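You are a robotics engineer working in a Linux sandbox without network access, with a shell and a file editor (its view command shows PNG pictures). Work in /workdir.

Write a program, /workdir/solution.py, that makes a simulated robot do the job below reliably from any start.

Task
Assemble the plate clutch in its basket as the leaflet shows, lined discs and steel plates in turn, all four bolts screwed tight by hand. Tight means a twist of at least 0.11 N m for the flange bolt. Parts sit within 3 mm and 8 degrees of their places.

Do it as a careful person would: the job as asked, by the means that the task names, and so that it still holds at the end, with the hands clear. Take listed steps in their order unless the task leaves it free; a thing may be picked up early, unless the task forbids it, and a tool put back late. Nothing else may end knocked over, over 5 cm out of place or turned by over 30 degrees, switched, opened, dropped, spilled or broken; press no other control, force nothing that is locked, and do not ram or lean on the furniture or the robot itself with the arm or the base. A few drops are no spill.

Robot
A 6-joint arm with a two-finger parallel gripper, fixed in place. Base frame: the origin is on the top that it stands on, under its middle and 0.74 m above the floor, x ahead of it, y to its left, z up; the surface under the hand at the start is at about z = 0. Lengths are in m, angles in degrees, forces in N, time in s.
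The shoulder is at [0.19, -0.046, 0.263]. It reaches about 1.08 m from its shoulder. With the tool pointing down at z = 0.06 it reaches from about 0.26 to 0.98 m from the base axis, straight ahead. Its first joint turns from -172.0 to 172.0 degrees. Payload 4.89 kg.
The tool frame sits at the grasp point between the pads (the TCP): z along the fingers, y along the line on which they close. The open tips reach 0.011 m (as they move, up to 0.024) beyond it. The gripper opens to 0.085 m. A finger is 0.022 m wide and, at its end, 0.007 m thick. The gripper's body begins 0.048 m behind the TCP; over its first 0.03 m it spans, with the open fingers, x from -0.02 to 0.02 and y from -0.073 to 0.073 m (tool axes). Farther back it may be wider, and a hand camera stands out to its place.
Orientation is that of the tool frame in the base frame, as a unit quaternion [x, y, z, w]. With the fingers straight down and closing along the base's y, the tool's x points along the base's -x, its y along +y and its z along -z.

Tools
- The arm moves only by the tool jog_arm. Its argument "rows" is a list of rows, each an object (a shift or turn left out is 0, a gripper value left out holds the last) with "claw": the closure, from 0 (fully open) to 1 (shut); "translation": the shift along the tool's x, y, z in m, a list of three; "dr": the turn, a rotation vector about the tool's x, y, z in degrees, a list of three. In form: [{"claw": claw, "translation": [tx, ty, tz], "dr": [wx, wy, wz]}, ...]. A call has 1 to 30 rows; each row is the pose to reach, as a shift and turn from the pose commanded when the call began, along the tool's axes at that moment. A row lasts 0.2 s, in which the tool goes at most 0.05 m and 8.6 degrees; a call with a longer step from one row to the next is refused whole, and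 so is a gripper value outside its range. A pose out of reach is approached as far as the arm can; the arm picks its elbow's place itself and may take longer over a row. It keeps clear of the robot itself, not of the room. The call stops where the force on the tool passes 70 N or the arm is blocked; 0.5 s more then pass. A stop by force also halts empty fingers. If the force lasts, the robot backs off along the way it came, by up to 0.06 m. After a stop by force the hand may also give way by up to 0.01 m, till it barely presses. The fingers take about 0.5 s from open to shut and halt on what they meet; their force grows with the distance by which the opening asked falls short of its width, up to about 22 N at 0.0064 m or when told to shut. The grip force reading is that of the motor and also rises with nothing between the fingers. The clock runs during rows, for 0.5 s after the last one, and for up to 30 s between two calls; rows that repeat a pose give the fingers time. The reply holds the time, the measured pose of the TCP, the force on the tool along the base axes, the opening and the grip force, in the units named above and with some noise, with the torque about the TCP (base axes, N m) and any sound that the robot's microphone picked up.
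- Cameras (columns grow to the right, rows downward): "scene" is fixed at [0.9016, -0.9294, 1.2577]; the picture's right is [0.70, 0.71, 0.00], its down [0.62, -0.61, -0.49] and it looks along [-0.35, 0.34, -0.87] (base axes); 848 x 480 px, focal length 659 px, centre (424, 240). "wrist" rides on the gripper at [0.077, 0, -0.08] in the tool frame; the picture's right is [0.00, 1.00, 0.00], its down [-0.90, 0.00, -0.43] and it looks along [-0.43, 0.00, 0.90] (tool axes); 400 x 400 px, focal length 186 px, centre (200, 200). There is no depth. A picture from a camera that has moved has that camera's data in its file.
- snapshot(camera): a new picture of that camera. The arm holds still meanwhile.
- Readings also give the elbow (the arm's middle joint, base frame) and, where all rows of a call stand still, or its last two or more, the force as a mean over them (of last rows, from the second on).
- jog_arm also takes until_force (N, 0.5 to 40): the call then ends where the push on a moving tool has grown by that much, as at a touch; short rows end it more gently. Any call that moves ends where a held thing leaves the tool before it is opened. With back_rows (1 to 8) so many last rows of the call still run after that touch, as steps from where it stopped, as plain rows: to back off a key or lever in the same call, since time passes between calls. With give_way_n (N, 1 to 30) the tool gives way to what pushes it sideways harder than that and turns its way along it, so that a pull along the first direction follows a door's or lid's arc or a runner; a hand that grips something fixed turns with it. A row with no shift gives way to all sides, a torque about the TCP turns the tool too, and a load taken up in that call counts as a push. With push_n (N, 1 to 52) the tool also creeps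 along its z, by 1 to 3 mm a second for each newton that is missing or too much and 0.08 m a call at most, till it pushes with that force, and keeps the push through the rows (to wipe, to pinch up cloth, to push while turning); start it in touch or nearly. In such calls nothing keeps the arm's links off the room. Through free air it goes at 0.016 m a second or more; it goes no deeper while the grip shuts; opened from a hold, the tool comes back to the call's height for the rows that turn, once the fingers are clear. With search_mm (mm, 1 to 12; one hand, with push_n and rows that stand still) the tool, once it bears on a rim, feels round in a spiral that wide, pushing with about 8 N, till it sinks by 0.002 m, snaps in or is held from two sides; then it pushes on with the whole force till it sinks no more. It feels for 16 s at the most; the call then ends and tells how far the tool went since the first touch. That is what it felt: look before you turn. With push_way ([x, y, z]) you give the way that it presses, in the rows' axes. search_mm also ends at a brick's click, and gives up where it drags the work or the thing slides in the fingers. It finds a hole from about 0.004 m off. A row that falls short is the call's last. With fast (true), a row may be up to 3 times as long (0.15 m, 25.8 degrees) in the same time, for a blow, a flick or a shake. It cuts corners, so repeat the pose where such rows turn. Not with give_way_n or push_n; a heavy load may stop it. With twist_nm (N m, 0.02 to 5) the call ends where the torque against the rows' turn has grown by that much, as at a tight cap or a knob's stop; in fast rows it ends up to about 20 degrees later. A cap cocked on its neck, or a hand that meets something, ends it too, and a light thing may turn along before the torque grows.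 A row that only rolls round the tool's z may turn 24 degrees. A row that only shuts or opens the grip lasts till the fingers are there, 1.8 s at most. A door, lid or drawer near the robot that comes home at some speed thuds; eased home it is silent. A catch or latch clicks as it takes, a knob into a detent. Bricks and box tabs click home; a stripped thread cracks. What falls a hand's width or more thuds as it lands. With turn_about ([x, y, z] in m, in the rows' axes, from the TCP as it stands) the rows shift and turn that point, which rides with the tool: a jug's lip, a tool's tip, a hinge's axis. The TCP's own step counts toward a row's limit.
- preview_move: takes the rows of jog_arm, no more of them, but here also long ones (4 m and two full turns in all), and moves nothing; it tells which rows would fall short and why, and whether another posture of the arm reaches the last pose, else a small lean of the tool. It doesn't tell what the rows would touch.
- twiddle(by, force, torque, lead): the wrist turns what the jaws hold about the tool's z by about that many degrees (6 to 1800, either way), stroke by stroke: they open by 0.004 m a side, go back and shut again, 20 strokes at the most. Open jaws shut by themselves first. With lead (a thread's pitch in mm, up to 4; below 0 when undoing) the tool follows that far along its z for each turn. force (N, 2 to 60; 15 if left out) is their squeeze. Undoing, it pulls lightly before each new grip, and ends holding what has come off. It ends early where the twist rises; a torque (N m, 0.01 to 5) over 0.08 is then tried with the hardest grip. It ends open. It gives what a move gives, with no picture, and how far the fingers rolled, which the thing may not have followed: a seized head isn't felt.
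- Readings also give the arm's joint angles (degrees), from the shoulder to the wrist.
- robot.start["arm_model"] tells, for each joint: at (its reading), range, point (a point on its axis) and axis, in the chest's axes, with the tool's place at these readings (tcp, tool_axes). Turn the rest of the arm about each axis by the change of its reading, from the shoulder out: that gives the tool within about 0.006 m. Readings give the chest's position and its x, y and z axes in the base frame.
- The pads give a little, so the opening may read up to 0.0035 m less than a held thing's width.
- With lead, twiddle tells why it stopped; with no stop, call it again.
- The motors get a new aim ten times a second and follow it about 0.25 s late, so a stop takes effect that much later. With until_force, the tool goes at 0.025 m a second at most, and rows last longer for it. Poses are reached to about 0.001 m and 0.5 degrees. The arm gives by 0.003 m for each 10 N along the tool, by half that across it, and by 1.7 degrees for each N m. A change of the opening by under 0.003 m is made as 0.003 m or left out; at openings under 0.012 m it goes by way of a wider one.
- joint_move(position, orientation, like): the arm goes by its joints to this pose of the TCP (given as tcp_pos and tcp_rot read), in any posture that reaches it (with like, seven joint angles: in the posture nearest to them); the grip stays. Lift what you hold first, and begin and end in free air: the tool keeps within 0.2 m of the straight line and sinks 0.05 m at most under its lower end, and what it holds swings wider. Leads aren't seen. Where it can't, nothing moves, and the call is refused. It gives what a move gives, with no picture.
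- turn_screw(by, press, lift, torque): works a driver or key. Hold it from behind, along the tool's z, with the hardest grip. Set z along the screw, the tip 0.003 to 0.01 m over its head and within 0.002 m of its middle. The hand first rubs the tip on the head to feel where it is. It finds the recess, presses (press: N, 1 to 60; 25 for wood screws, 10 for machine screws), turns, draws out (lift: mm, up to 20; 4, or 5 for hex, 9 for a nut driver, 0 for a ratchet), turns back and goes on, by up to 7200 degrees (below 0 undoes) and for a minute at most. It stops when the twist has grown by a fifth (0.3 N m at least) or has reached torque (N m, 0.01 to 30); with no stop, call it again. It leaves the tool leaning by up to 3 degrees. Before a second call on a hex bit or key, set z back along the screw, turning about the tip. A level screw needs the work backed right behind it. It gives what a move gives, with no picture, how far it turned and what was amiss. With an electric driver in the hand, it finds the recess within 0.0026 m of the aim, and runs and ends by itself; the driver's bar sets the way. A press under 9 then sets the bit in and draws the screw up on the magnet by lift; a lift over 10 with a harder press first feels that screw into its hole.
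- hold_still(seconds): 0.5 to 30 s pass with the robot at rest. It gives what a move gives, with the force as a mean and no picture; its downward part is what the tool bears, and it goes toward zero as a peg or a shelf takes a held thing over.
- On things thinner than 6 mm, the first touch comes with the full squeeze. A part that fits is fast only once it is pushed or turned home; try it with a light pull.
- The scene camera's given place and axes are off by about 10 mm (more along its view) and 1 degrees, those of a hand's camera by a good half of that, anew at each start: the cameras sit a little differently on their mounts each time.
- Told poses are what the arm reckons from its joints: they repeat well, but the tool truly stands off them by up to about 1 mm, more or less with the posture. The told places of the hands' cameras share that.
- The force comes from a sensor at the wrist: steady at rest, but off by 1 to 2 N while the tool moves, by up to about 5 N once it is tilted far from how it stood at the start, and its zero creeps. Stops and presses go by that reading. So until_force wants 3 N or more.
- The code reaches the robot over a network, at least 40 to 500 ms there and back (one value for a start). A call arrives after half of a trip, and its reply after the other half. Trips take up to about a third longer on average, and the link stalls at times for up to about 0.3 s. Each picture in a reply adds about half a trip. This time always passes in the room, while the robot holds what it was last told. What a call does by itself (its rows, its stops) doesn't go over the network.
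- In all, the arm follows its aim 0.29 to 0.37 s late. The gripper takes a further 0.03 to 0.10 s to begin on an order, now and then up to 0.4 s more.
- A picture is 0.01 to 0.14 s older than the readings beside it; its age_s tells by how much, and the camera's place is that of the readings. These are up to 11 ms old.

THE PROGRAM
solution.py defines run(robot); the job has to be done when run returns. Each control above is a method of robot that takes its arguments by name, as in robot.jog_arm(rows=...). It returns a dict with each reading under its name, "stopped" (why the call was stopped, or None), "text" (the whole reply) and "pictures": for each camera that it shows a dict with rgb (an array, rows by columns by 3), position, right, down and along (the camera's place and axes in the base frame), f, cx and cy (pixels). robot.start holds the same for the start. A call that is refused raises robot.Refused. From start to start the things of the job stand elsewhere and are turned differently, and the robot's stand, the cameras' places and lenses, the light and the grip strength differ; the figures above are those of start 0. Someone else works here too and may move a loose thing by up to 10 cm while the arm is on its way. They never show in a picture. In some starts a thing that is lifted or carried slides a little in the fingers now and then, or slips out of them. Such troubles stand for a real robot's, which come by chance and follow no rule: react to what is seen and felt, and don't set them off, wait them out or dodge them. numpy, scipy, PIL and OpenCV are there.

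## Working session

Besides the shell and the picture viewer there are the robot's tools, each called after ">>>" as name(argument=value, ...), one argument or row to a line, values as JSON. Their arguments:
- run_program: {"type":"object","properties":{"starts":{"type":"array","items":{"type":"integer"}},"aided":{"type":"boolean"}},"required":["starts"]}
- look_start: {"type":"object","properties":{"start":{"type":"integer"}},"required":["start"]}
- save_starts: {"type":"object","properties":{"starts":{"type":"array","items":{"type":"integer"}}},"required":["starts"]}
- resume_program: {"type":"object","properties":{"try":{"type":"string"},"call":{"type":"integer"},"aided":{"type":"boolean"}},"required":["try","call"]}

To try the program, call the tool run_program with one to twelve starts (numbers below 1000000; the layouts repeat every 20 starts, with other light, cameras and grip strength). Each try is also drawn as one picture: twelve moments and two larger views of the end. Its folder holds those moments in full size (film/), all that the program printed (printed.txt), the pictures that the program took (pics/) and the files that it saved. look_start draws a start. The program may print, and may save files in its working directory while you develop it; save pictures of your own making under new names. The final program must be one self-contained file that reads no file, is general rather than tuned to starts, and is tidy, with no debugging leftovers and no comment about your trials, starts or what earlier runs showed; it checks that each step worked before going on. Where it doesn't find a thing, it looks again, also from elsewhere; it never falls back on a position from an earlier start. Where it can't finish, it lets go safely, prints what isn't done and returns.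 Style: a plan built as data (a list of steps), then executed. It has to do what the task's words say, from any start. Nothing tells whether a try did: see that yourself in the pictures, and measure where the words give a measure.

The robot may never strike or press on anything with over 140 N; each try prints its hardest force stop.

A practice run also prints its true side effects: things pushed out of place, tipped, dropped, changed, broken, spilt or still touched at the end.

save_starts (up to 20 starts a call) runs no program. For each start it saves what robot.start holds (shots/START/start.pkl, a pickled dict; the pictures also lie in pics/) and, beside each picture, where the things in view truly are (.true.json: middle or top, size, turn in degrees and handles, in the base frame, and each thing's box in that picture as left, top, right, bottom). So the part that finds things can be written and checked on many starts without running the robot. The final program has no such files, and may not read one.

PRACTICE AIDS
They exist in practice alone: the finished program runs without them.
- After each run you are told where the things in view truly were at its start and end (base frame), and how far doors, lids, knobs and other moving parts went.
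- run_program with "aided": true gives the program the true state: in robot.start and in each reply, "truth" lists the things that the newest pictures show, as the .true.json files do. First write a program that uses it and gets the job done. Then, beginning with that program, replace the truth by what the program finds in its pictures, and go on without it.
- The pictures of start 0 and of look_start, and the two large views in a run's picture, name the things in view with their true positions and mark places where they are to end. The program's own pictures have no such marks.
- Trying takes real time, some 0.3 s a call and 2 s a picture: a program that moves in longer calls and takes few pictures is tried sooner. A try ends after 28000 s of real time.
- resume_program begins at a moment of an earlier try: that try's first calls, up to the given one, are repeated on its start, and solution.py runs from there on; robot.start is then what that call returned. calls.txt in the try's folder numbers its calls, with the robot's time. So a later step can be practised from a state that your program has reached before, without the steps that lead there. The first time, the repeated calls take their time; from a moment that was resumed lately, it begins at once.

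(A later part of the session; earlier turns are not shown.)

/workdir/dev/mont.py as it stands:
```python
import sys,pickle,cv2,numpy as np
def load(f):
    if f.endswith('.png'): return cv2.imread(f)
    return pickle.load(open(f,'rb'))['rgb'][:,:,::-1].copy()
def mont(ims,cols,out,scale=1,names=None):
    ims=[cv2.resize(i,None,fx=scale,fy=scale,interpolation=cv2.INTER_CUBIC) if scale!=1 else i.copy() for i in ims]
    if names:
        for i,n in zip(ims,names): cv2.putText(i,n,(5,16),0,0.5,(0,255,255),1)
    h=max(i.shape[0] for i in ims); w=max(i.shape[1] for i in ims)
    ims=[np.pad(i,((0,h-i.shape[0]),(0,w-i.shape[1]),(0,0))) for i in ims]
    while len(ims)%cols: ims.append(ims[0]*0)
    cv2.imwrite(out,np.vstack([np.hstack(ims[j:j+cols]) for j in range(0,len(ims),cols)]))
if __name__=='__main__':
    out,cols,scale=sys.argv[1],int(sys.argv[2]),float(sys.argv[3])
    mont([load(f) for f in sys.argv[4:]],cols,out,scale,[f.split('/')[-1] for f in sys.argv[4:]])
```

View /workdir/v/a.png

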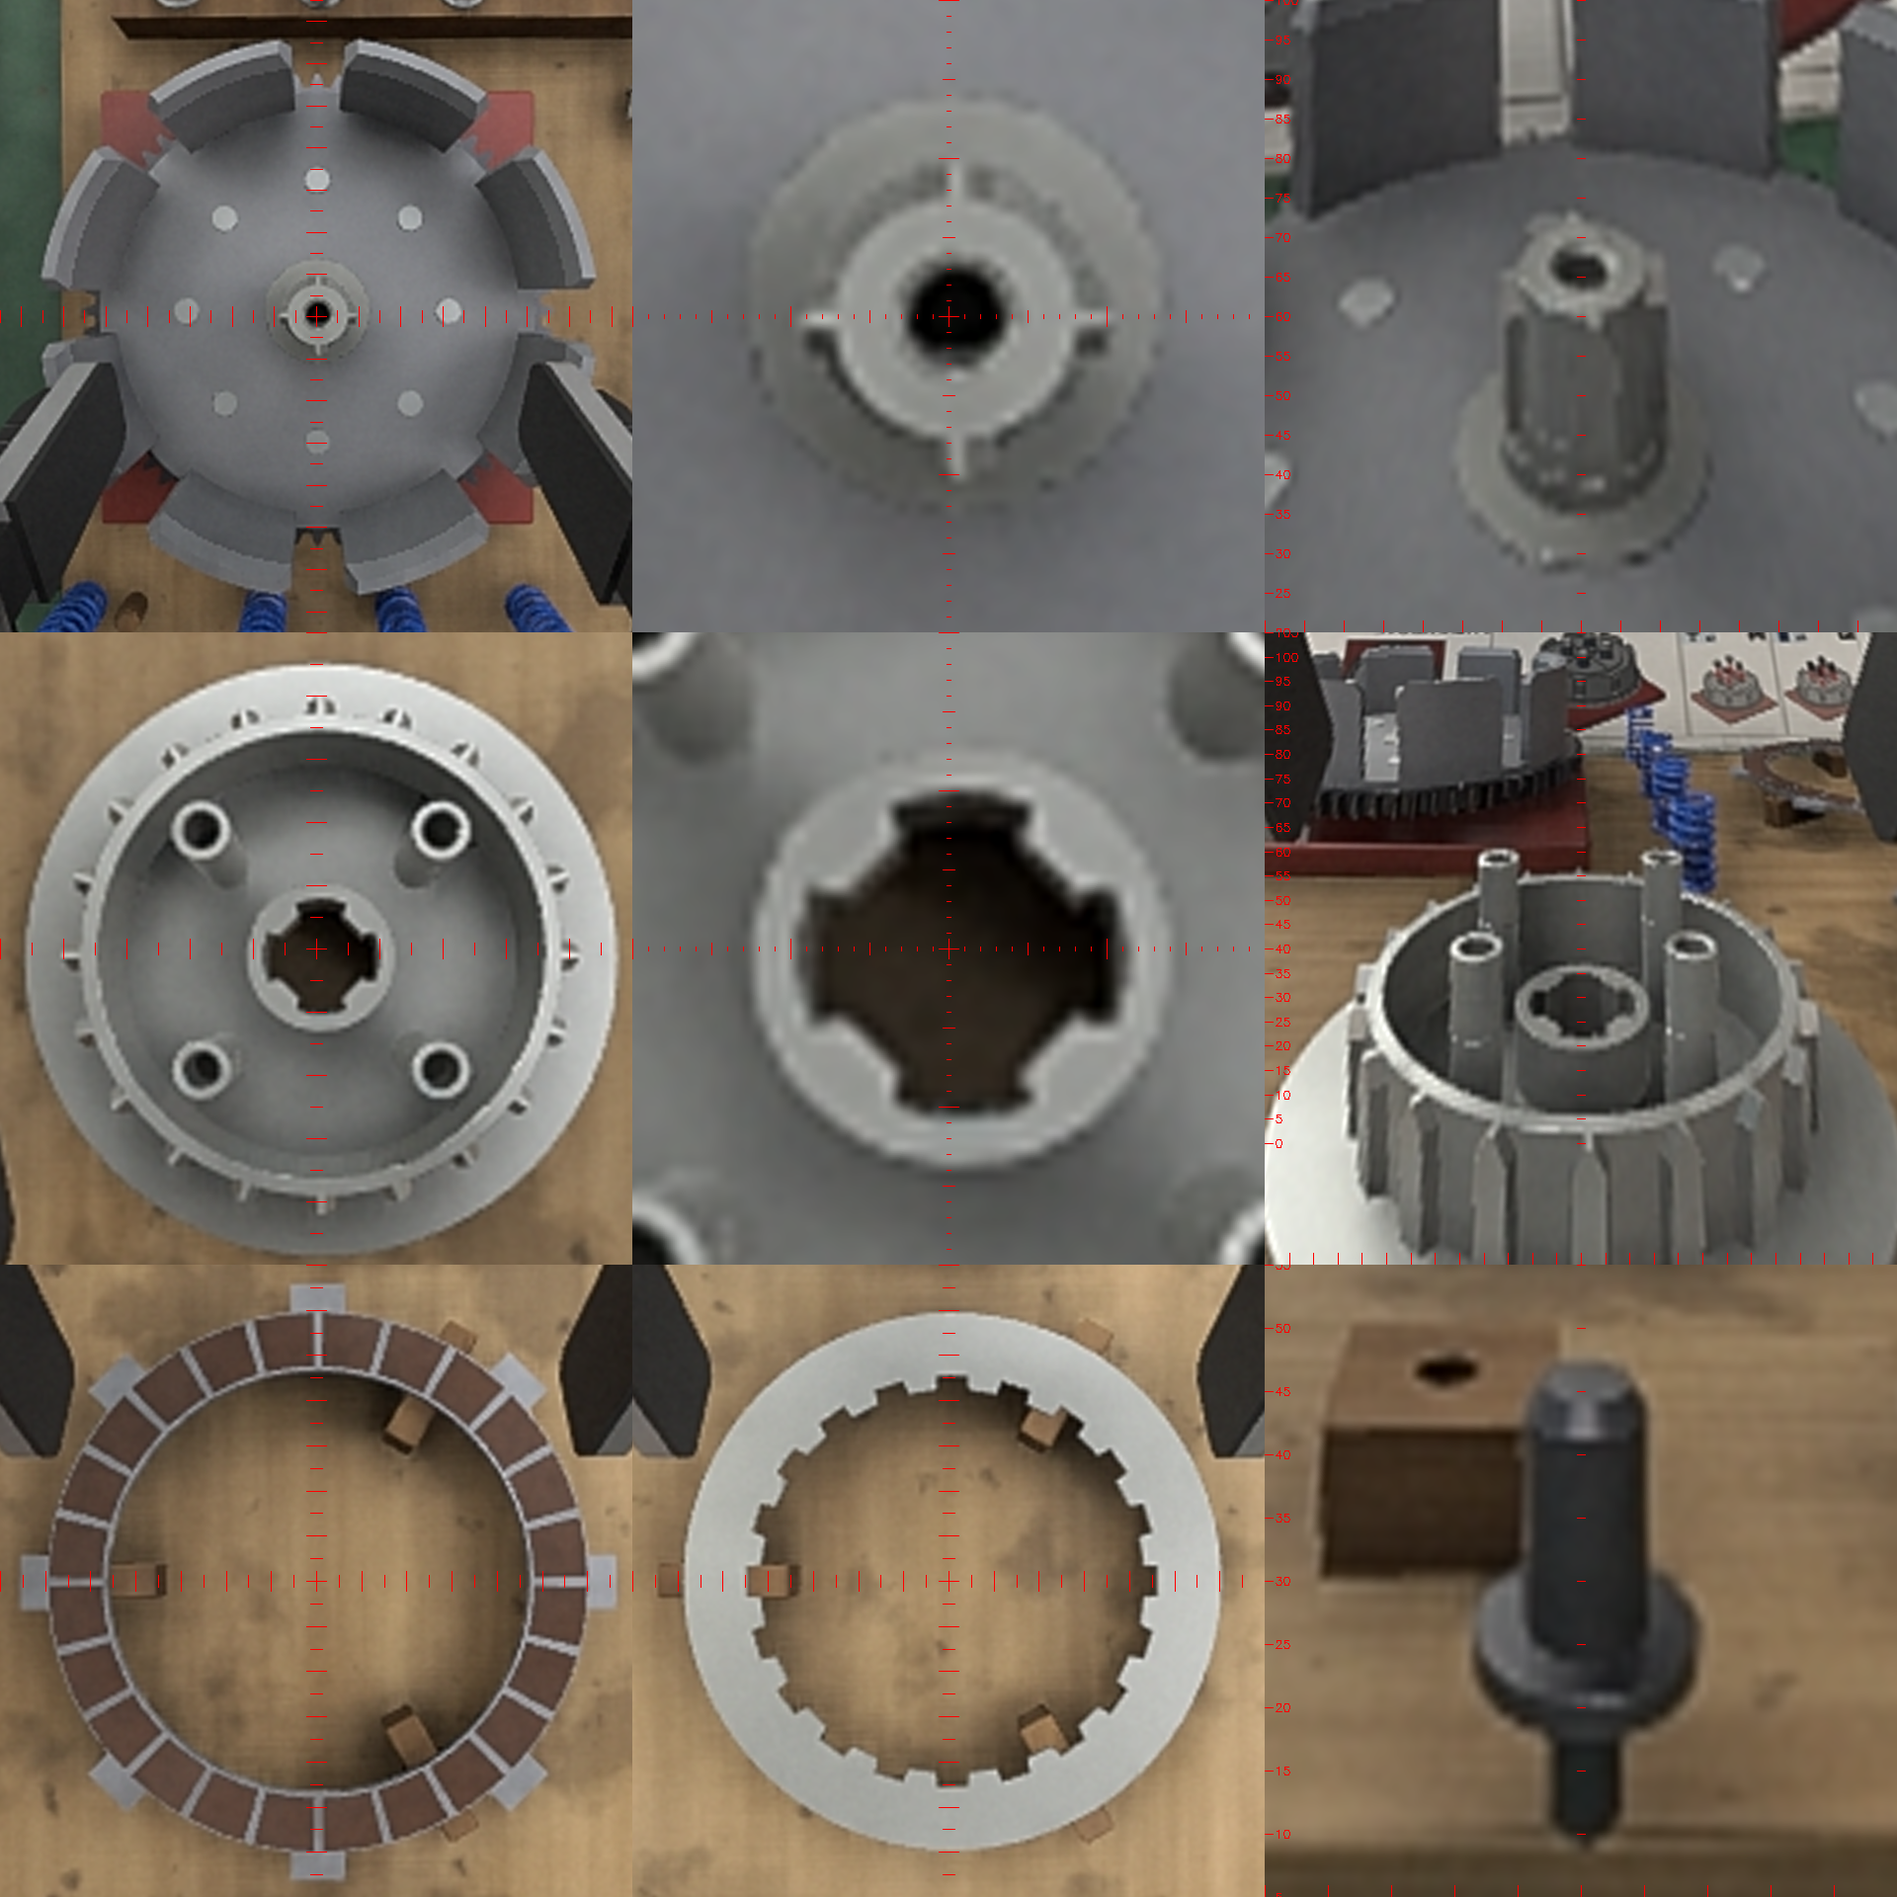

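```bash
cd /workdir; cat > dev/base1.py <<'EOF'
import numpy as np, pickle, time, os
from scipy.spatial.transform import Rotation as Rot
LOG = open('log.txt', 'w', buffering=1)
def log(*a): print(*a, file=LOG)
def down(yaw=0.0, tilt=0.0):
    return Rot.from_euler('z', yaw, degrees=True) * Rot.from_quat([0, 1, 0, 0]) * Rot.from_euler('y', tilt, degrees=True)
def tip(w): return 0.011 + np.sqrt(0.0576**2 - (w / 2 - 0.0054)**2) - 0.0441
def claw(w): return float(np.clip(1 - w / 0.085, 0, 1))
class Arm:
    def __init__(s, robot):
        s.r = robot; s.last = robot.start; s.n = 0
    @property
    def p(s): return np.array(s.last['tcp_pos'], float)
    @property
    def R(s): return Rot.from_quat(s.last['tcp_rot'])
    def call(s, name, tag='', **kw):
        s.n += 1
        r = s.last = getattr(s.r, name)(**kw)
        if tag: s.show(tag)
        return r
    def show(s, tag):
        r = s.last
        std = ('time','tcp_pos','tcp_rot','ft_force','wrist_torque','width','grasp_force','joint angles','elbow','joints allow','chest')
        extra = [l for l in r['text'].split('\n') if not l.startswith(std)]
        log(s.n, tag, 'p', (s.p*1000).round(1), 'F', r['ft_force'], 'T', r['wrist_torque'], 'w', round(r['width']*1000,1), 'g', r['grasp_force'], *extra)
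    def go(s, p=None, R=None, w=None, step=0.045, astep=8.0, hold=0, tag='', **kw):
        p = s.p if p is None else np.array(p, float); R = s.R if R is None else R
        while True:
            d = s.R.inv().apply(p - s.p); o = (s.R.inv() * R).as_rotvec(degrees=True)
            n = max(1, int(np.ceil(max(np.linalg.norm(d) / step, np.linalg.norm(o) / astep))))
            m = min(n, 30 - hold)
            rows = [dict(translation=list(d * k / n), dr=list(o * k / n)) for k in range(1, m + 1)]
            if m == n: rows += [dict(rows[-1]) for _ in range(hold)]
            if w is not None:
                for q in rows: q['claw'] = claw(w)
            r = s.call('jog_arm', tag, rows=rows, **kw)
            if r['stopped'] or m == n: return r
    def exact(s, p, R, tag='', **kw):
        s.go(p, R, hold=1, tag=tag, **kw)
        for k in range(3):
            if np.linalg.norm(s.p - p) < 0.00025: break
            s.go(p, R, hold=1, tag=tag)
    def rel(s, d, step=0.045, hold=0, tag='', **kw):
        d = s.R.inv().apply(d); n = max(1, int(np.ceil(np.linalg.norm(d) / step)))
        rows = [dict(translation=list(d * k / n)) for k in range(1, n + 1)]
        rows += [dict(rows[-1]) for _ in range(hold)]
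        return s.call('jog_arm', tag, rows=rows, **kw)
    def grip(s, w, tag='grip'):
        return s.call('jog_arm', tag, rows=[dict(claw=claw(w))] * 3)
    def push(s, n, rows=5, tag='push', **kw):
        return s.call('jog_arm', tag, rows=[dict(translation=[0,0,0])] * rows, push_n=n, **kw)
    def snap(s, name, cam='wrist'):
        s.n += 1
        r = s.r.snapshot(camera=cam)
        pic = dict(r['pictures'][cam]); pic['tcp_pos'] = s.last['tcp_pos']; pic['tcp_rot'] = s.last['tcp_rot']; pic['width'] = s.last['width']; pic['truth'] = r.get('truth')
        pickle.dump(pic, open(name + '.pkl', 'wb'))
        return pic
B = np.array([0.3477, -0.3651])
EOF
cat dev/base1.py > solution.py; cat >> solution.py <<'EOF'
def run(robot):
    a = Arm(robot)
    a.go([0.2, -0.55, 0.38]); R = down(-90); R0 = down(-179.9)
    a.go([0.45, -0.4, 0.25], R)
    a.exact([*B, 0.13], R, 'over'); a.snap('b0')
    a.exact([*B, 0.13], R0, 'over'); a.snap('b1')
    W = [0.5475, -0.3305]
    a.go([*W, 0.13], R0, w=0.05)
    a.exact([*W, 0.06], R0, 'w'); a.snap('w0')
    a.exact([*W, 0.0175 + tip(0.038)], R0, 'w')
    a.grip(0.03); a.snap('w1')
    a.rel([0, 0, 0.08], tag='lift')
    a.exact([*B, 0.12], R0, 'b'); a.exact([*B, 0.072 + tip(0.038)], R0, 'b'); a.snap('w2')
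    a.rel([0, 0, -0.035], step=0.004, until_force=3, tag='down'); a.snap('w3')
    a.rel([0, 0, 0.001]); a.grip(0.048)
    a.exact([*B, 0.13], R0, 'b'); a.snap('w4')
    H = [0.5175, -0.4355]
    a.go([*H, 0.13], R0, w=0.038)
    a.exact([*H, 0.085], R0, 'h'); a.snap('h0')
    a.rel([0, 0, 0.020 + tip(0.026) - 0.085], step=0.004, until_force=5, tag='down')
    a.grip(0.0); a.snap('h1')
    a.rel([0, 0, 0.1], step=0.02, hold=3, tag='lift')
    a.exact([*B, 0.14], R0, 'b'); a.exact([*B, 0.12], R0, 'b'); a.snap('h2')
    a.rel([0, 0, -0.05], step=0.004, until_force=4, tag='down'); a.snap('h3')
    a.push(12, search_mm=3, tag='search'); a.snap('h4')
    a.rel([0, 0, 0.003]); a.grip(0.036)
    a.exact([*B, 0.13], R0, 'b'); a.snap('h5')
    D = [0.5075, -0.5763]
    a.go([*D, 0.13], R0, w=0.062)
    a.exact([*D, 0.07], R0, 'd'); a.snap('d0')
    a.exact([*D, 0.0225 + tip(0.076)], R0, 'd')
    a.grip(0.085); a.snap('d1')
    a.rel([0, 0, 0.09], step=0.02, hold=3, tag='lift'); a.snap('d2')
    a.exact([*B, 0.12], R0, 'b'); a.exact([*B, 0.105], R0, 'b'); a.snap('d3')
    a.rel([0, 0, -0.03], step=0.004, until_force=3, tag='down'); a.snap('d4')
    a.rel([0, 0, 0.003]); a.grip(0.068); a.snap('d5')
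    a.exact([*B, 0.13], R0, 'b'); a.snap('d6')
    D = [0.5077, -0.154]
    a.go([*D, 0.13], R0, w=0.056)
    a.exact([*D, 0.07], R0, 'd'); a.snap('p0')
    a.exact([*D, 0.0225 + tip(0.069)], R0, 'd')
    a.grip(0.085); a.snap('p1')
    a.rel([0, 0, 0.09], step=0.02, hold=3, tag='lift'); a.snap('p2')
    a.exact([*B, 0.12], R0, 'b'); a.exact([*B, 0.105], R0, 'b'); a.snap('p3')
    a.rel([0, 0, -0.03], step=0.004, until_force=3, tag='down'); a.snap('p4')
    a.rel([0, 0, 0.003]); a.grip(0.060); a.snap('p5')
    a.exact([*B, 0.13], R0, 'b'); a.snap('p6')
EOF
```

```text
(no output)
```

>>> run_program(
  starts=[0],
  aided=true,
)

```text
start 0: the program ran to its end; ended at 150 s after 134 calls; force stops 0; side effects: none; picture: runs/005_start0/film.png
truly, at the start (base frame, m): centre washer middle [0.547, -0.33, 0.021], turned 90.0 degrees; splined centre middle [0.517, -0.435, 0.032], turned 90.0 degrees; lined disc middle [0.337, -0.576, 0.026], turned 90.0 degrees; toothed steel plate middle [0.337, -0.154, 0.025], turned 90.0 degrees; lined disc middle [0.337, -0.72, 0.026], turned 90.0 degrees; toothed steel plate middle [0.337, -0.01, 0.025], turned 90.0 degrees; lined disc middle [0.507, -0.576, 0.026], turned 90.0 degrees; toothed steel plate middle [0.507, -0.154, 0.025], turned 90.0 degrees; lined disc middle [0.507, -0.72, 0.026], turned 90.0 degrees; push piece middle [0.591, -0.274, 0.03], turned -41.0 degrees; spring cover middle [0.507, -0.01, 0.027], turned 90.0 degrees; blue spring middle [0.424, -0.475, 0.027], turned 90.0 degrees; blue spring middle [0.376, -0.475, 0.027], turned 90.0 degrees; blue spring middle [0.328, -0.475, 0.027], turned 90.0 degrees; blue spring middle [0.262, -0.474, 0.027], turned -6.0 degrees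; flange bolt middle [0.466, -0.286, 0.022], turned -96.0 degrees
truly, at the end (base frame, m): splined centre middle [0.347, -0.365, 0.068], turned 90.0 degrees; lined disc middle [0.337, -0.576, 0.026], turned 90.0 degrees; toothed steel plate middle [0.337, -0.154, 0.025], turned 90.0 degrees; lined disc middle [0.337, -0.72, 0.026], turned 90.0 degrees; toothed steel plate middle [0.337, -0.01, 0.025], turned 90.0 degrees; lined disc middle [0.508, -0.576, 0.026], turned 90.0 degrees; toothed steel plate middle [0.507, -0.154, 0.025], turned 90.0 degrees; lined disc middle [0.507, -0.72, 0.026], turned 90.0 degrees; push piece middle [0.591, -0.274, 0.03], turned -41.0 degrees; spring cover middle [0.507, -0.01, 0.027], turned 90.0 degrees; blue spring middle [0.424, -0.475, 0.027], turned 90.0 degrees; blue spring middle [0.376, -0.475, 0.027], turned 90.0 degrees; blue spring middle [0.328, -0.475, 0.027], turned 90.0 degrees; blue spring middle [0.262, -0.474, 0.027], turned -6.0 degrees; flange bolt middle [0.46, -0.287, 0.022], turned -152.0 degrees; flange bolt middle [0.396, -0.255, 0.026], turned 90.0 degrees
```

```bash
cd /workdir; R=runs/005_start0; cat $R/log.txt; python3 dev/mont.py v/a.png 5 1 $R/w[1-4].pkl $R/h[1-5].pkl $R/d[1-6].pkl $R/p[2-6].pkl
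```

```text
3 over p [ 348.2 -365.1  130.5] F [0.3, 0.5, 0.3] T [-0.05, 0.01, 0.01] w 85.1 g 0.0
4 over p [ 347.4 -364.3  129.5] F [0.4, 0.5, 0.2] T [-0.04, 0.01, 0.01] w 85.1 g 0.0
5 over p [ 348.1 -365.   130.5] F [0.7, 0.2, -0.2] T [-0.02, 0.09, 0.01] w 85.1 g 0.1
6 over p [ 347.3 -365.8  130.3] F [0.9, -0.1, 0.1] T [0.04, 0.1, -0.01] w 85.1 g 0.0
8 over p [ 348.  -364.9  129.4] F [0.6, 0.1, -0.2] T [-0.01, 0.06, 0.02] w 85.1 g 0.0
9 over p [ 348.  -365.   130.5] F [0.6, 0.3, -0.4] T [-0.03, 0.06, 0.01] w 85.1 g 0.0
10 over p [ 347.  -365.7  129.4] F [0.0, 0.0, 0.0] T [-0.01, 0.0, 0.03] w 85.1 g 0.1
11 over p [ 347.8 -364.9  130.3] F [0.2, -0.2, 0.1] T [0.04, 0.0, -0.01] w 85.1 g 0.1
14 w p [ 548.1 -329.3   60.3] F [0.1, -0.1, 0.2] T [0.04, 0.02, 0.03] w 50.0 g 0.1
15 w p [ 547.7 -330.9   60.5] F [0.7, -0.1, 0.3] T [0.0, 0.1, 0.02] w 50.0 g 0.1
16 w p [ 547.  -330.6   59.2] F [0.7, 0.2, -0.1] T [-0.04, 0.12, 0.02] w 50.0 g 0.0
17 w p [ 547.8 -330.8   60.4] F [0.5, 0.0, -0.4] T [0.02, 0.08, 0.04] w 50.0 g 0.0
19 w p [ 546.8 -330.    40.8] F [0.3, 0.5, 0.6] T [-0.06, 0.03, 0.02] w 50.0 g 0.0
20 w p [ 547.6 -330.7   40.7] F [0.1, 0.6, 0.1] T [-0.08, 0.04, 0.03] w 50.0 g 0.1
21 w p [ 548.  -329.9   39.6] F [0.1, 0.1, 0.0] T [-0.03, 0.01, 0.03] w 50.0 g 0.1
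22 w p [ 547.2 -330.7   40.6] F [0.1, 0.2, -0.2] T [-0.04, 0.02, 0.02] w 50.0 g 0.1
23 grip p [ 547.2 -330.7   40.7] F [0.1, 0.3, -0.1] T [-0.03, 0.01, 0.01] w 38.0 g 21.3 mean force: [0.18, 0.46, -0.04]
25 lift p [ 547.6 -331.3  121.1] F [0.0, -0.1, -0.6] T [0.01, 0.0, -0.02] w 38.0 g 21.9
26 b p [ 348.  -365.9  119.6] F [1.0, 0.5, -0.5] T [-0.07, 0.15, 0.0] w 38.0 g 21.2
27 b p [ 347.2 -364.7  119.4] F [1.0, 0.2, -0.2] T [-0.01, 0.15, 0.02] w 38.0 g 21.0
28 b p [ 347.9 -365.8  120.5] F [0.0, 0.1, -0.6] T [0.01, -0.04, 0.0] w 38.0 g 21.5
29 b p [ 348.1 -364.5  119.4] F [0.6, 0.3, -0.6] T [-0.02, 0.08, 0.01] w 38.0 g 21.1
30 b p [ 347.2 -365.2   94.8] F [0.4, -0.1, 0.2] T [0.03, 0.05, 0.0] w 38.0 g 21.1
31 b p [ 348.  -365.5   95. ] F [0.2, 0.1, 0.0] T [-0.01, 0.0, 0.02] w 38.0 g 21.6
32 b p [ 347.  -365.1   95. ] F [0.4, -0.1, -0.1] T [0.02, 0.05, 0.02] w 38.0 g 21.1
33 b p [ 347.7 -364.2   94.8] F [0.8, -0.3, -0.1] T [0.03, 0.11, -0.01] w 38.0 g 21.4
35 down p [ 348.1 -364.9   84.9] F [0.1, 0.1, -0.3] T [-0.02, -0.02, 0.01] w 38.0 g 21.3 stopped in row 5: the force on the tool changed by as much as was asked; the commanded pose now lies on the row's line, as far along as the tool got
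38 grip p [ 348.3 -365.    86.2] F [0.3, 0.3, -0.2] T [-0.07, 0.02, 0.0] w 48.1 g 0.0 mean force: [0.31, 0.29, -0.18]
39 b p [ 347.6 -365.   130.4] F [0.5, 0.0, -0.5] T [-0.01, 0.05, -0.02] w 48.1 g 0.0
40 b p [ 347.7 -365.   130.4] F [0.2, 0.3, 0.0] T [-0.05, 0.05, 0.01] w 48.1 g 0.1
41 b p [ 347.6 -364.7  129.2] F [0.1, -0.3, -0.2] T [0.05, 0.01, 0.01] w 48.1 g 0.1
42 b p [ 348.4 -365.5  130.2] F [0.4, 0.2, -0.2] T [-0.03, 0.05, 0.02] w 48.1 g 0.0
45 h p [ 518.  -435.5   85.2] F [0.2, 0.5, 0.5] T [-0.04, 0.03, 0.01] w 38.0 g 0.1
46 h p [ 517.2 -436.1   85. ] F [0.2, 0.3, 0.7] T [-0.02, 0.03, 0.01] w 38.0 g 0.0
47 h p [ 517.1 -434.8   85.2] F [-0.2, 0.3, 0.5] T [-0.07, -0.04, 0.02] w 38.0 g 0.1
48 h p [ 518.3 -435.7   85. ] F [0.2, 0.6, 0.7] T [-0.08, 0.04, 0.02] w 38.0 g 0.0
50 down p [ 517.8 -435.8   43.8] F [0.2, 0.4, 0.1] T [-0.06, 0.0, 0.03] w 38.0 g 0.0
51 grip p [ 517.8 -435.8   43.9] F [0.2, -0.3, 0.6] T [0.12, 0.03, 0.06] w 27.5 g 21.8 mean force: [0.02, 0.22, 0.53]
53 lift p [ 517.6 -435.3  144. ] F [-0.1, 0.0, -3.3] T [-0.01, -0.05, 0.01] w 27.5 g 21.4 mean force: [0.04, 0.38, -2.71]
54 b p [ 347.7 -364.8  139.2] F [0.4, 0.1, -2.5] T [0.01, 0.05, 0.01] w 27.5 g 21.5
55 b p [ 347.9 -365.   140.5] F [0.4, 0.5, -3.0] T [-0.07, 0.04, 0.02] w 27.5 g 21.6
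56 b p [ 347.9 -365.1  139.7] F [0.6, 0.4, -2.3] T [-0.03, 0.05, 0.02] w 27.5 g 21.6
57 b p [ 348. -365.  140.] F [0.2, 0.7, -2.6] T [-0.08, 0.02, 0.03] w 27.5 g 21.6
58 b p [ 347.2 -365.5  119.7] F [0.3, 0.5, -2.3] T [-0.08, 0.02, 0.01] w 27.5 g 21.9
59 b p [ 347.7 -364.6  119.9] F [0.2, 0.7, -2.2] T [-0.09, 0.02, 0.02] w 27.5 g 22.0
60 b p [ 347.8 -364.5  120.2] F [0.5, 0.5, -1.7] T [-0.06, 0.05, -0.01] w 27.5 g 21.9
61 b p [ 347.7 -365.7  119.8] F [0.1, 1.1, -2.0] T [-0.14, -0.01, 0.02] w 27.5 g 21.4
63 down p [ 348.2 -366.2  101.4] F [0.2, -0.1, -2.4] T [0.03, 0.02, 0.0] w 27.5 g 21.9 stopped in row 7: the force on the tool changed by as much as was asked; the commanded pose now lies on the row's line, as far along as the tool got
65 search p [ 345.6 -365.4   94.9] F [0.8, 0.3, -1.4] T [-0.06, 0.05, 0.03] w 27.5 g 22.2 mean force: [2.21, 1.91, 5.14] the tool went since the first touch: [-0.0025, 0.0003, -0.0054] stopped in row 5: it sank and bears again, or is held from two sides; the commanded pose is now the measured one
68 grip p [ 345.7 -365.2   97.4] F [0.7, 0.3, 0.1] T [-0.03, 0.08, 0.02] w 36.4 g 0.0 mean force: [0.59, 0.43, -0.53]
69 b p [ 347.6 -365.   130.3] F [-0.1, 0.3, -0.4] T [-0.04, -0.02, 0.0] w 36.0 g 0.1
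70 b p [ 348.2 -365.9  130.3] F [0.0, 0.7, -0.3] T [-0.1, -0.01, 0.01] w 36.0 g 0.1
71 b p [ 347.6 -364.9  129.2] F [0.2, 0.9, -0.1] T [-0.12, 0.0, 0.01] w 36.0 g 0.1
72 b p [ 347.4 -365.1  130. ] F [0.2, 0.9, 0.3] T [-0.12, 0.0, 0.01] w 36.0 g 0.1
75 d p [ 508.3 -575.7   70.1] F [0.3, 0.6, 0.5] T [-0.09, 0.03, 0.03] w 61.9 g 0.0
76 d p [ 507.5 -576.7   70.1] F [0.5, 0.5, 0.5] T [-0.06, 0.07, 0.0] w 62.5 g 0.0
77 d p [ 507.6 -576.7   70.1] F [0.4, 0.2, 0.5] T [-0.01, 0.04, 0.0] w 62.5 g 0.1
78 d p [ 507.6 -576.7   70.1] F [0.2, 0.5, 0.7] T [-0.05, 0.03, -0.01] w 62.5 g 0.0
80 d p [ 506.8 -575.6   37.3] F [0.3, 0.5, 0.2] T [-0.09, 0.02, 0.02] w 62.5 g 0.0
81 d p [ 507.6 -576.5   36.3] F [0.3, 0.5, 0.2] T [-0.06, 0.04, 0.04] w 61.9 g 0.1
82 d p [ 507.4 -576.4   37.3] F [0.3, 0.7, -0.4] T [-0.1, 0.02, 0.01] w 62.5 g 0.1
83 d p [ 507.7 -576.3   36.3] F [0.8, 0.5, 0.0] T [-0.07, 0.11, 0.02] w 61.9 g 0.0
84 grip p [ 507.6 -576.7   37.9] F [0.6, 0.5, 2.7] T [-0.11, 0.09, 0.0] w 85.7 g 0.4 mean force: [0.62, 0.53, 1.81]
86 lift p [ 507.6 -576.5  126.4] F [0.5, 0.8, 0.0] T [-0.11, 0.07, 0.02] w 85.1 g 0.1 mean force: [0.3, 0.92, 0.19]
88 b p [ 347.7 -365.1  119.7] F [0.3, 1.0, 0.5] T [-0.14, 0.05, 0.03] w 85.1 g 0.0
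89 b p [ 347.8 -365.2  119.6] F [0.3, 0.4, 0.1] T [-0.06, 0.05, 0.02] w 85.1 g 0.0
90 b p [ 347.1 -364.5  120.3] F [0.4, 0.3, 0.3] T [-0.04, 0.05, 0.03] w 85.1 g 0.0
91 b p [ 348.  -365.3  120.2] F [0.0, 0.7, 0.1] T [-0.09, -0.01, 0.03] w 85.1 g 0.0
92 b p [ 347.1 -365.4  104.8] F [0.0, 0.5, 0.2] T [-0.1, -0.01, 0.04] w 85.1 g 0.0
93 b p [ 347.3 -365.6  104.9] F [0.3, 0.7, 0.3] T [-0.09, 0.02, 0.03] w 85.1 g 0.1
94 b p [ 348.3 -364.6  104.9] F [-0.3, 0.3, 0.4] T [-0.03, -0.05, 0.03] w 85.1 g 0.1
95 b p [ 347.5 -365.3  105.1] F [0.2, 0.6, 0.4] T [-0.09, 0.02, 0.01] w 85.1 g 0.0
97 down p [ 347.5 -365.6   84.7] F [0.6, 0.8, 1.5] T [-0.14, 0.06, 0.0] w 85.1 g 0.3 stopped in row 8: the force on the tool changed by as much as was asked; the commanded pose now lies on the row's line, as far along as the tool got
100 grip p [ 347.8 -365.8   90.1] F [-0.1, 0.6, 5.3] T [-0.1, 0.04, 0.0] w 69.7 g 2.6 mean force: [-0.27, 0.44, 5.21]
102 b p [ 347.9 -364.8  127.9] F [-0.3, 0.7, -0.6] T [-0.08, -0.06, 0.02] w 68.4 g 0.0 stopped in row 2: the held thing left the tool; the commanded pose is now the measured one
103 b p [ 347.7 -364.7  130. ] F [-0.2, 1.0, -0.8] T [-0.13, -0.04, 0.01] w 68.4 g 0.1
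104 b p [ 347.4 -365.   130. ] F [0.0, 0.7, -0.1] T [-0.08, -0.01, 0.02] w 68.4 g 0.1
105 b p [ 347.4 -365.1  130. ] F [0.2, 1.1, 0.0] T [-0.16, 0.03, 0.01] w 68.4 g 0.0
108 d p [ 507.8 -154.    70.2] F [-0.1, 0.6, 0.7] T [-0.13, -0.03, 0.02] w 56.3 g 0.0
110 d p [ 507.  -153.4   39.4] F [0.4, 0.9, 0.2] T [-0.11, 0.03, 0.03] w 56.0 g 0.2
111 d p [ 507.7 -154.2   39.2] F [0.0, 0.6, -0.2] T [-0.09, -0.03, 0.04] w 56.3 g 0.0
112 grip p [ 507.7 -154.2   39.2] F [0.4, 0.8, 0.1] T [-0.09, 0.04, 0.03] w 85.1 g 0.1 mean force: [0.23, 0.73, 0.12]
114 lift p [ 507.5 -154.2  129.1] F [-0.1, 0.5, -0.8] T [-0.06, -0.02, 0.0] w 85.1 g 0.1 mean force: [-0.2, 0.46, -0.39]
116 b p [ 347.  -364.7  120.7] F [0.7, 0.7, -0.2] T [-0.13, 0.11, 0.03] w 85.1 g 0.0
117 b p [ 347.7 -364.6  119.7] F [0.1, 0.8, 0.2] T [-0.12, 0.02, 0.04] w 85.1 g 0.1
118 b p [ 348.3 -365.3  119.8] F [-0.1, 0.5, -0.3] T [-0.08, -0.02, 0.03] w 85.1 g 0.1
119 b p [ 347.7 -364.6  119.8] F [0.2, 0.3, -0.1] T [-0.03, 0.02, 0.0] w 85.1 g 0.1
120 b p [ 348.  -365.7  105.6] F [0.2, 0.7, 0.4] T [-0.1, 0.02, 0.03] w 85.1 g 0.0
121 b p [ 347.1 -365.   104.7] F [-0.1, 0.8, 0.4] T [-0.1, -0.03, 0.03] w 85.1 g 0.0
122 b p [ 347.6 -365.3  105.2] F [0.8, 0.9, 0.5] T [-0.12, 0.1, 0.02] w 85.1 g 0.1
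123 b p [ 348.3 -364.8  105.2] F [1.0, 0.8, 0.1] T [-0.11, 0.12, 0.01] w 85.1 g 0.2
125 down p [ 348.  -364.9   84.8] F [0.2, 1.0, 1.3] T [-0.17, 0.05, 0.03] w 85.1 g 0.6 stopped in row 8: the force on the tool changed by as much as was asked; the commanded pose now lies on the row's line, as far along as the tool got
128 grip p [ 348.2 -365.    87.8] F [0.3, 0.5, 0.3] T [-0.05, 0.01, 0.03] w 60.5 g 0.1 mean force: [0.31, 0.18, 0.72]
130 b p [ 346.9 -365.1  130. ] F [0.7, 0.8, 0.0] T [-0.1, 0.06, 0.0] w 60.5 g 0.1
131 b p [ 348.5 -365.3  129.8] F [0.4, 0.9, 0.1] T [-0.13, 0.03, 0.04] w 60.5 g 0.1
132 b p [ 347.7 -364.3  129.7] F [0.5, 0.8, 0.1] T [-0.11, 0.06, -0.01] w 60.5 g 0.1
133 b p [ 347.1 -365.2  130.5] F [0.7, 0.3, -0.1] T [-0.03, 0.08, 0.03] w 60.5 g 0.0
```

View /workdir/v/a.png

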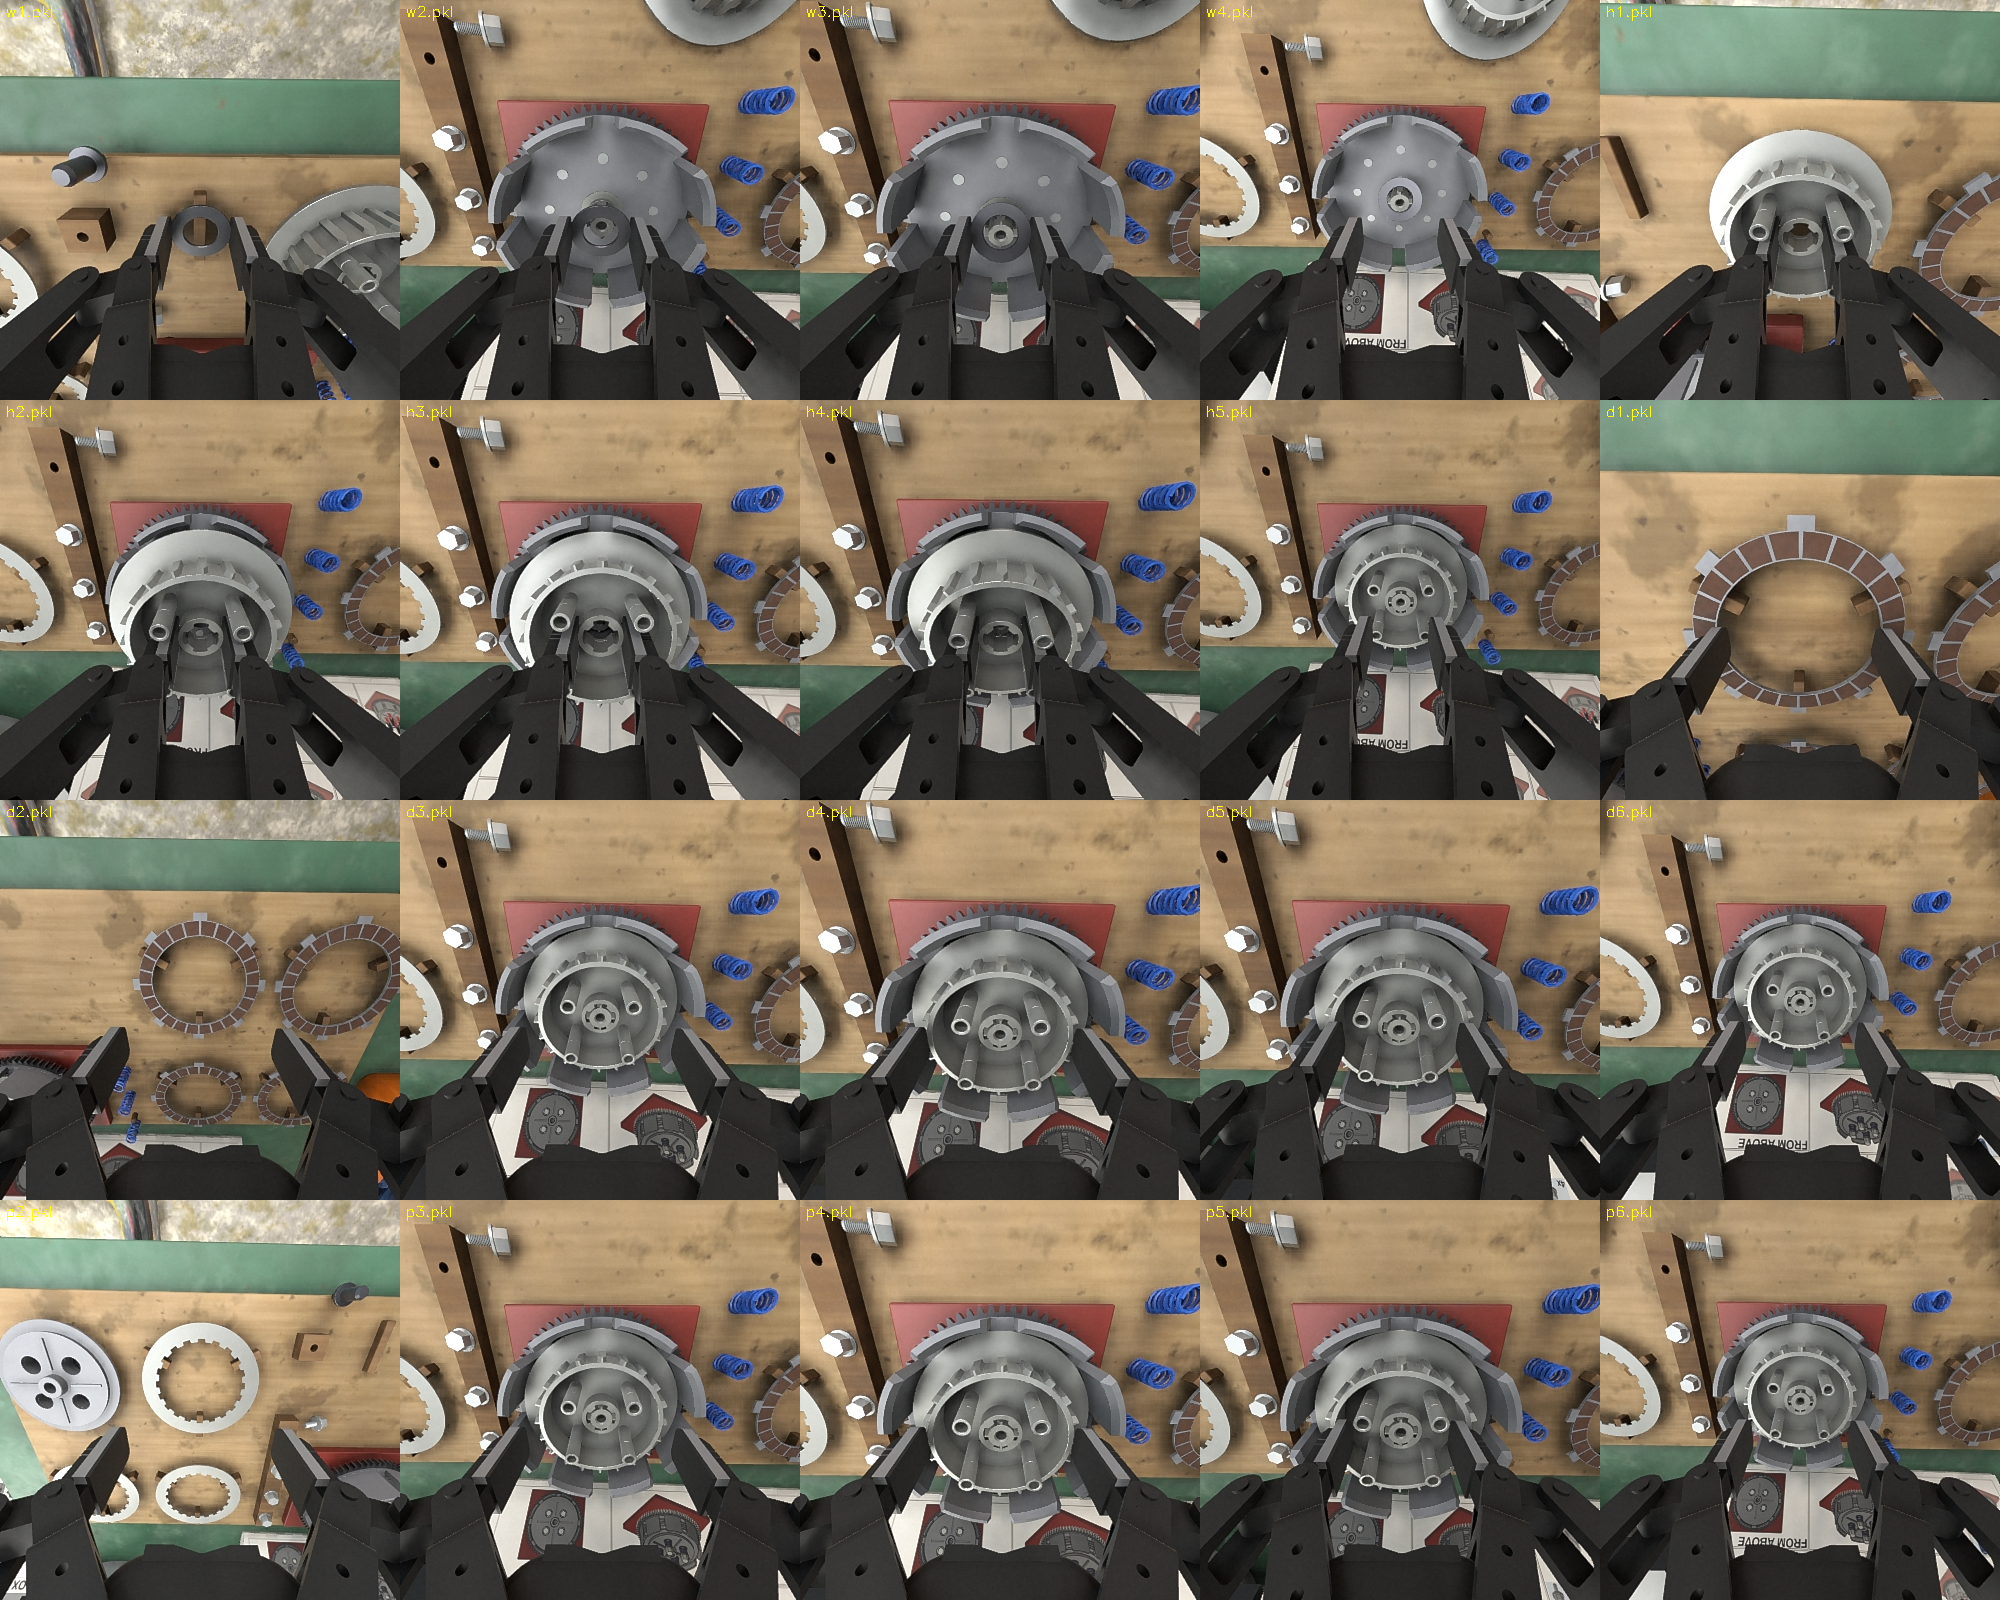

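```bash
cd /workdir; cat dev/base1.py > solution.py; cat >> solution.py <<'EOF'
def run(robot):
    a = Arm(robot); R0 = down(-179.9)
    D = [0.5075, -0.5763]
    a.go([*D, 0.13], R0, w=0.062)
    a.go([*D, 0.0165 + tip(0.062)], R0, hold=1, tag='d')
    for w in (0.070, 0.074, 0.078, 0.082, 0.085):
        a.grip(w, f'open {w}')
        if a.last['width'] < w - 0.003: break
    a.snap('d1')
    a.rel([0, 0, 0.05], step=0.02, hold=3, tag='lift'); a.snap('d2')
    p0 = a.p; cum = np.zeros(3); rec = []
    def mv(d, **k):
        nonlocal cum
        a.rel(d, **k); cum = cum + d; rec.append(np.r_[cum, a.p - p0 - cum] * 1000)
    for d, n in (([0.0002, 0, 0], 8), ([-0.0002, 0, 0], 8), ([0, 0, 0.002], 8), ([0, 0, -0.002], 8), ([0, 0.001, 0], 4), ([0, -0.001, 0], 4), ([0,0,0], 2)):
        for i in range(n): mv(np.array(d) + 1e-9)
    for r in np.array(rec).round(1): log(r[:3], r[3:])
EOF
```

```text
(no output)
```

>>> resume_program(
  try="005_start0",
  call=72,
  aided=true,
)

```text
start 0: the program ran to its end; ended at 131 s after 52 calls; force stops 0; side effects: pc lined is still touched; picture: runs/006_start0/film.png
truly, at the start (base frame, m): centre washer middle [0.547, -0.33, 0.021], turned 90.0 degrees; splined centre middle [0.517, -0.435, 0.032], turned 90.0 degrees; lined disc middle [0.337, -0.576, 0.026], turned 90.0 degrees; toothed steel plate middle [0.337, -0.154, 0.025], turned 90.0 degrees; lined disc middle [0.337, -0.72, 0.026], turned 90.0 degrees; toothed steel plate middle [0.337, -0.01, 0.025], turned 90.0 degrees; lined disc middle [0.507, -0.576, 0.026], turned 90.0 degrees; toothed steel plate middle [0.507, -0.154, 0.025], turned 90.0 degrees; lined disc middle [0.507, -0.72, 0.026], turned 90.0 degrees; push piece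 middle [0.591, -0.274, 0.03], turned -41.0 degrees; spring cover middle [0.507, -0.01, 0.027], turned 90.0 degrees; blue spring middle [0.424, -0.475, 0.027], turned 90.0 degrees; blue spring middle [0.376, -0.475, 0.027], turned 90.0 degrees; blue spring middle [0.328, -0.475, 0.027], turned 90.0 degrees; blue spring middle [0.262, -0.474, 0.027], turned -6.0 degrees; flange bolt middle [0.466, -0.286, 0.022], turned -96.0 degrees
truly, at the end (base frame, m): splined centre middle [0.347, -0.365, 0.068], turned 90.0 degrees; lined disc middle [0.337, -0.576, 0.026], turned 90.0 degrees; toothed steel plate middle [0.337, -0.154, 0.025], turned 90.0 degrees; lined disc middle [0.337, -0.72, 0.026], turned 90.0 degrees; toothed steel plate middle [0.337, -0.01, 0.025], turned 90.0 degrees; lined disc middle [0.508, -0.576, 0.076], turned 90.0 degrees; toothed steel plate middle [0.507, -0.154, 0.025], turned 90.0 degrees; lined disc middle [0.507, -0.72, 0.026], turned 90.0 degrees; push piece middle [0.591, -0.274, 0.03], turned -41.0 degrees; spring cover middle [0.507, -0.01, 0.027], turned 90.0 degrees; blue spring middle [0.376, -0.475, 0.027], turned 90.0 degrees; blue spring middle [0.328, -0.475, 0.027], turned 90.0 degrees; blue spring middle [0.262, -0.474, 0.027], turned -6.0 degrees; flange bolt middle [0.46, -0.287, 0.022], turned -152.0 degrees; flange bolt middle [0.396, -0.255, 0.026], turned 90.0 degrees; flange bolt middle [0.348, -0.255, 0.026], turned 90.0 degrees
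```

```bash
cd /workdir; R=$(ls -d runs/*|tail -1); cat $R/log.txt; python3 dev/mont.py v/a.png 2 2 $R/d[12].pkl
```

```text
2 d p [ 508.5 -576.4   34.4] F [0.1, 0.6, 0.5] T [-0.08, 0.01, 0.04] w 61.9 g 0.0
3 open 0.07 p [ 508.6 -576.3   35.4] F [-0.1, 0.3, 0.7] T [-0.05, 0.0, 0.04] w 69.1 g 0.1 mean force: [0.16, 0.41, 0.54]
4 open 0.074 p [ 508.6 -576.3   35.4] F [0.0, 0.2, 0.8] T [-0.03, 0.0, 0.04] w 74.0 g 0.1 mean force: [0.15, 0.3, 0.65]
5 open 0.078 p [ 508.5 -576.5   34.5] F [0.3, 0.3, 0.8] T [-0.05, 0.06, 0.05] w 78.5 g 0.1 mean force: [0.17, 0.32, 0.75]
6 open 0.082 p [ 508.5 -576.5   34.7] F [0.3, 0.2, 1.1] T [-0.06, 0.03, 0.06] w 82.1 g 0.1 mean force: [0.27, 0.28, 1.03]
7 open 0.085 p [ 508.5 -576.5   34.6] F [0.3, 0.3, 0.1] T [-0.04, 0.03, 0.05] w 85.7 g 0.0 mean force: [0.36, 0.31, 0.32]
9 lift p [ 507.7 -577.    84.6] F [-0.3, 0.5, -0.8] T [-0.05, -0.06, 0.0] w 85.7 g 0.1 mean force: [-0.25, 0.57, -0.7]
[0.2 0.  0. ] [-0.2 -0.  -0.1]
[0.4 0.  0. ] [ 0.4  1.  -0.2]
[0.6 0.  0. ] [ 0.1  0.9 -0.2]
[0.8 0.  0. ] [0.7 0.1 0.8]
[1. 0. 0.] [0.5 0.2 0.7]
[1.2 0.  0. ] [0.3 0.2 0.8]
[1.4 0.  0. ] [0.1 0.2 0.8]
[1.6 0.  0. ] [-0.1  0.2  0.8]
[1.4 0.  0. ] [0.1 0.2 0.8]
[1.2 0.  0. ] [0.3 0.2 0.8]
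[1. 0. 0.] [0.5 0.2 0.8]
[0.8 0.  0. ] [0.7 0.2 0.8]
[0.6 0.  0. ] [0.9 0.2 0.8]
[0.4 0.  0. ] [1.1 0.2 0.8]
[0.2 0.  0. ] [0.6 0.8 0.5]
[0. 0. 0.] [0.2 0.3 0.7]
[0. 0. 2.] [-0.  -0.   0.3]
[0. 0. 4.] [0.2 0.2 0.2]
[0. 0. 6.] [ 0.4  0.2 -0. ]
[0. 0. 8.] [ 0.3  0.1 -0. ]
[ 0.  0. 10.] [ 0.1  0.2 -0.1]
[ 0.  0. 12.] [ 0.1  0.4 -0. ]
[ 0.  0. 14.] [ 0.2  0.5 -0.3]
[ 0.  0. 16.] [ 0.2  0.1 -0.2]
[ 0.  0. 14.] [0.1 0.3 0.4]
[ 0.  0. 12.] [0.1 0.4 0.2]
[ 0.  0. 10.] [ 0.2  0.3 -0.1]
[0. 0. 8.] [ 0.4  0.3 -0.2]
[0. 0. 6.] [0.5 0.4 0.7]
[0. 0. 4.] [0.3 0.2 0.4]
[0. 0. 2.] [0.4 0.3 0.1]
[0. 0. 0.] [0.2 0.2 0.1]
[0. 1. 0.] [ 0.3  0.8 -0.4]
[0. 2. 0.] [ 0.3 -0.3 -0.2]
[0. 3. 0.] [0.5 0.4 0.3]
[0. 4. 0.] [0.5 0.8 0.1]
[0. 3. 0.] [0.1 0.3 0.1]
[0. 2. 0.] [ 0.4  0.1 -0.1]
[0. 1. 0.] [ 0.4  1.2 -0.2]
[0. 0. 0.] [ 0.3  0.6 -0.2]
[0. 0. 0.] [ 0.3  0.7 -0.3]
[0. 0. 0.] [ 0.3  0.7 -0.3]
```

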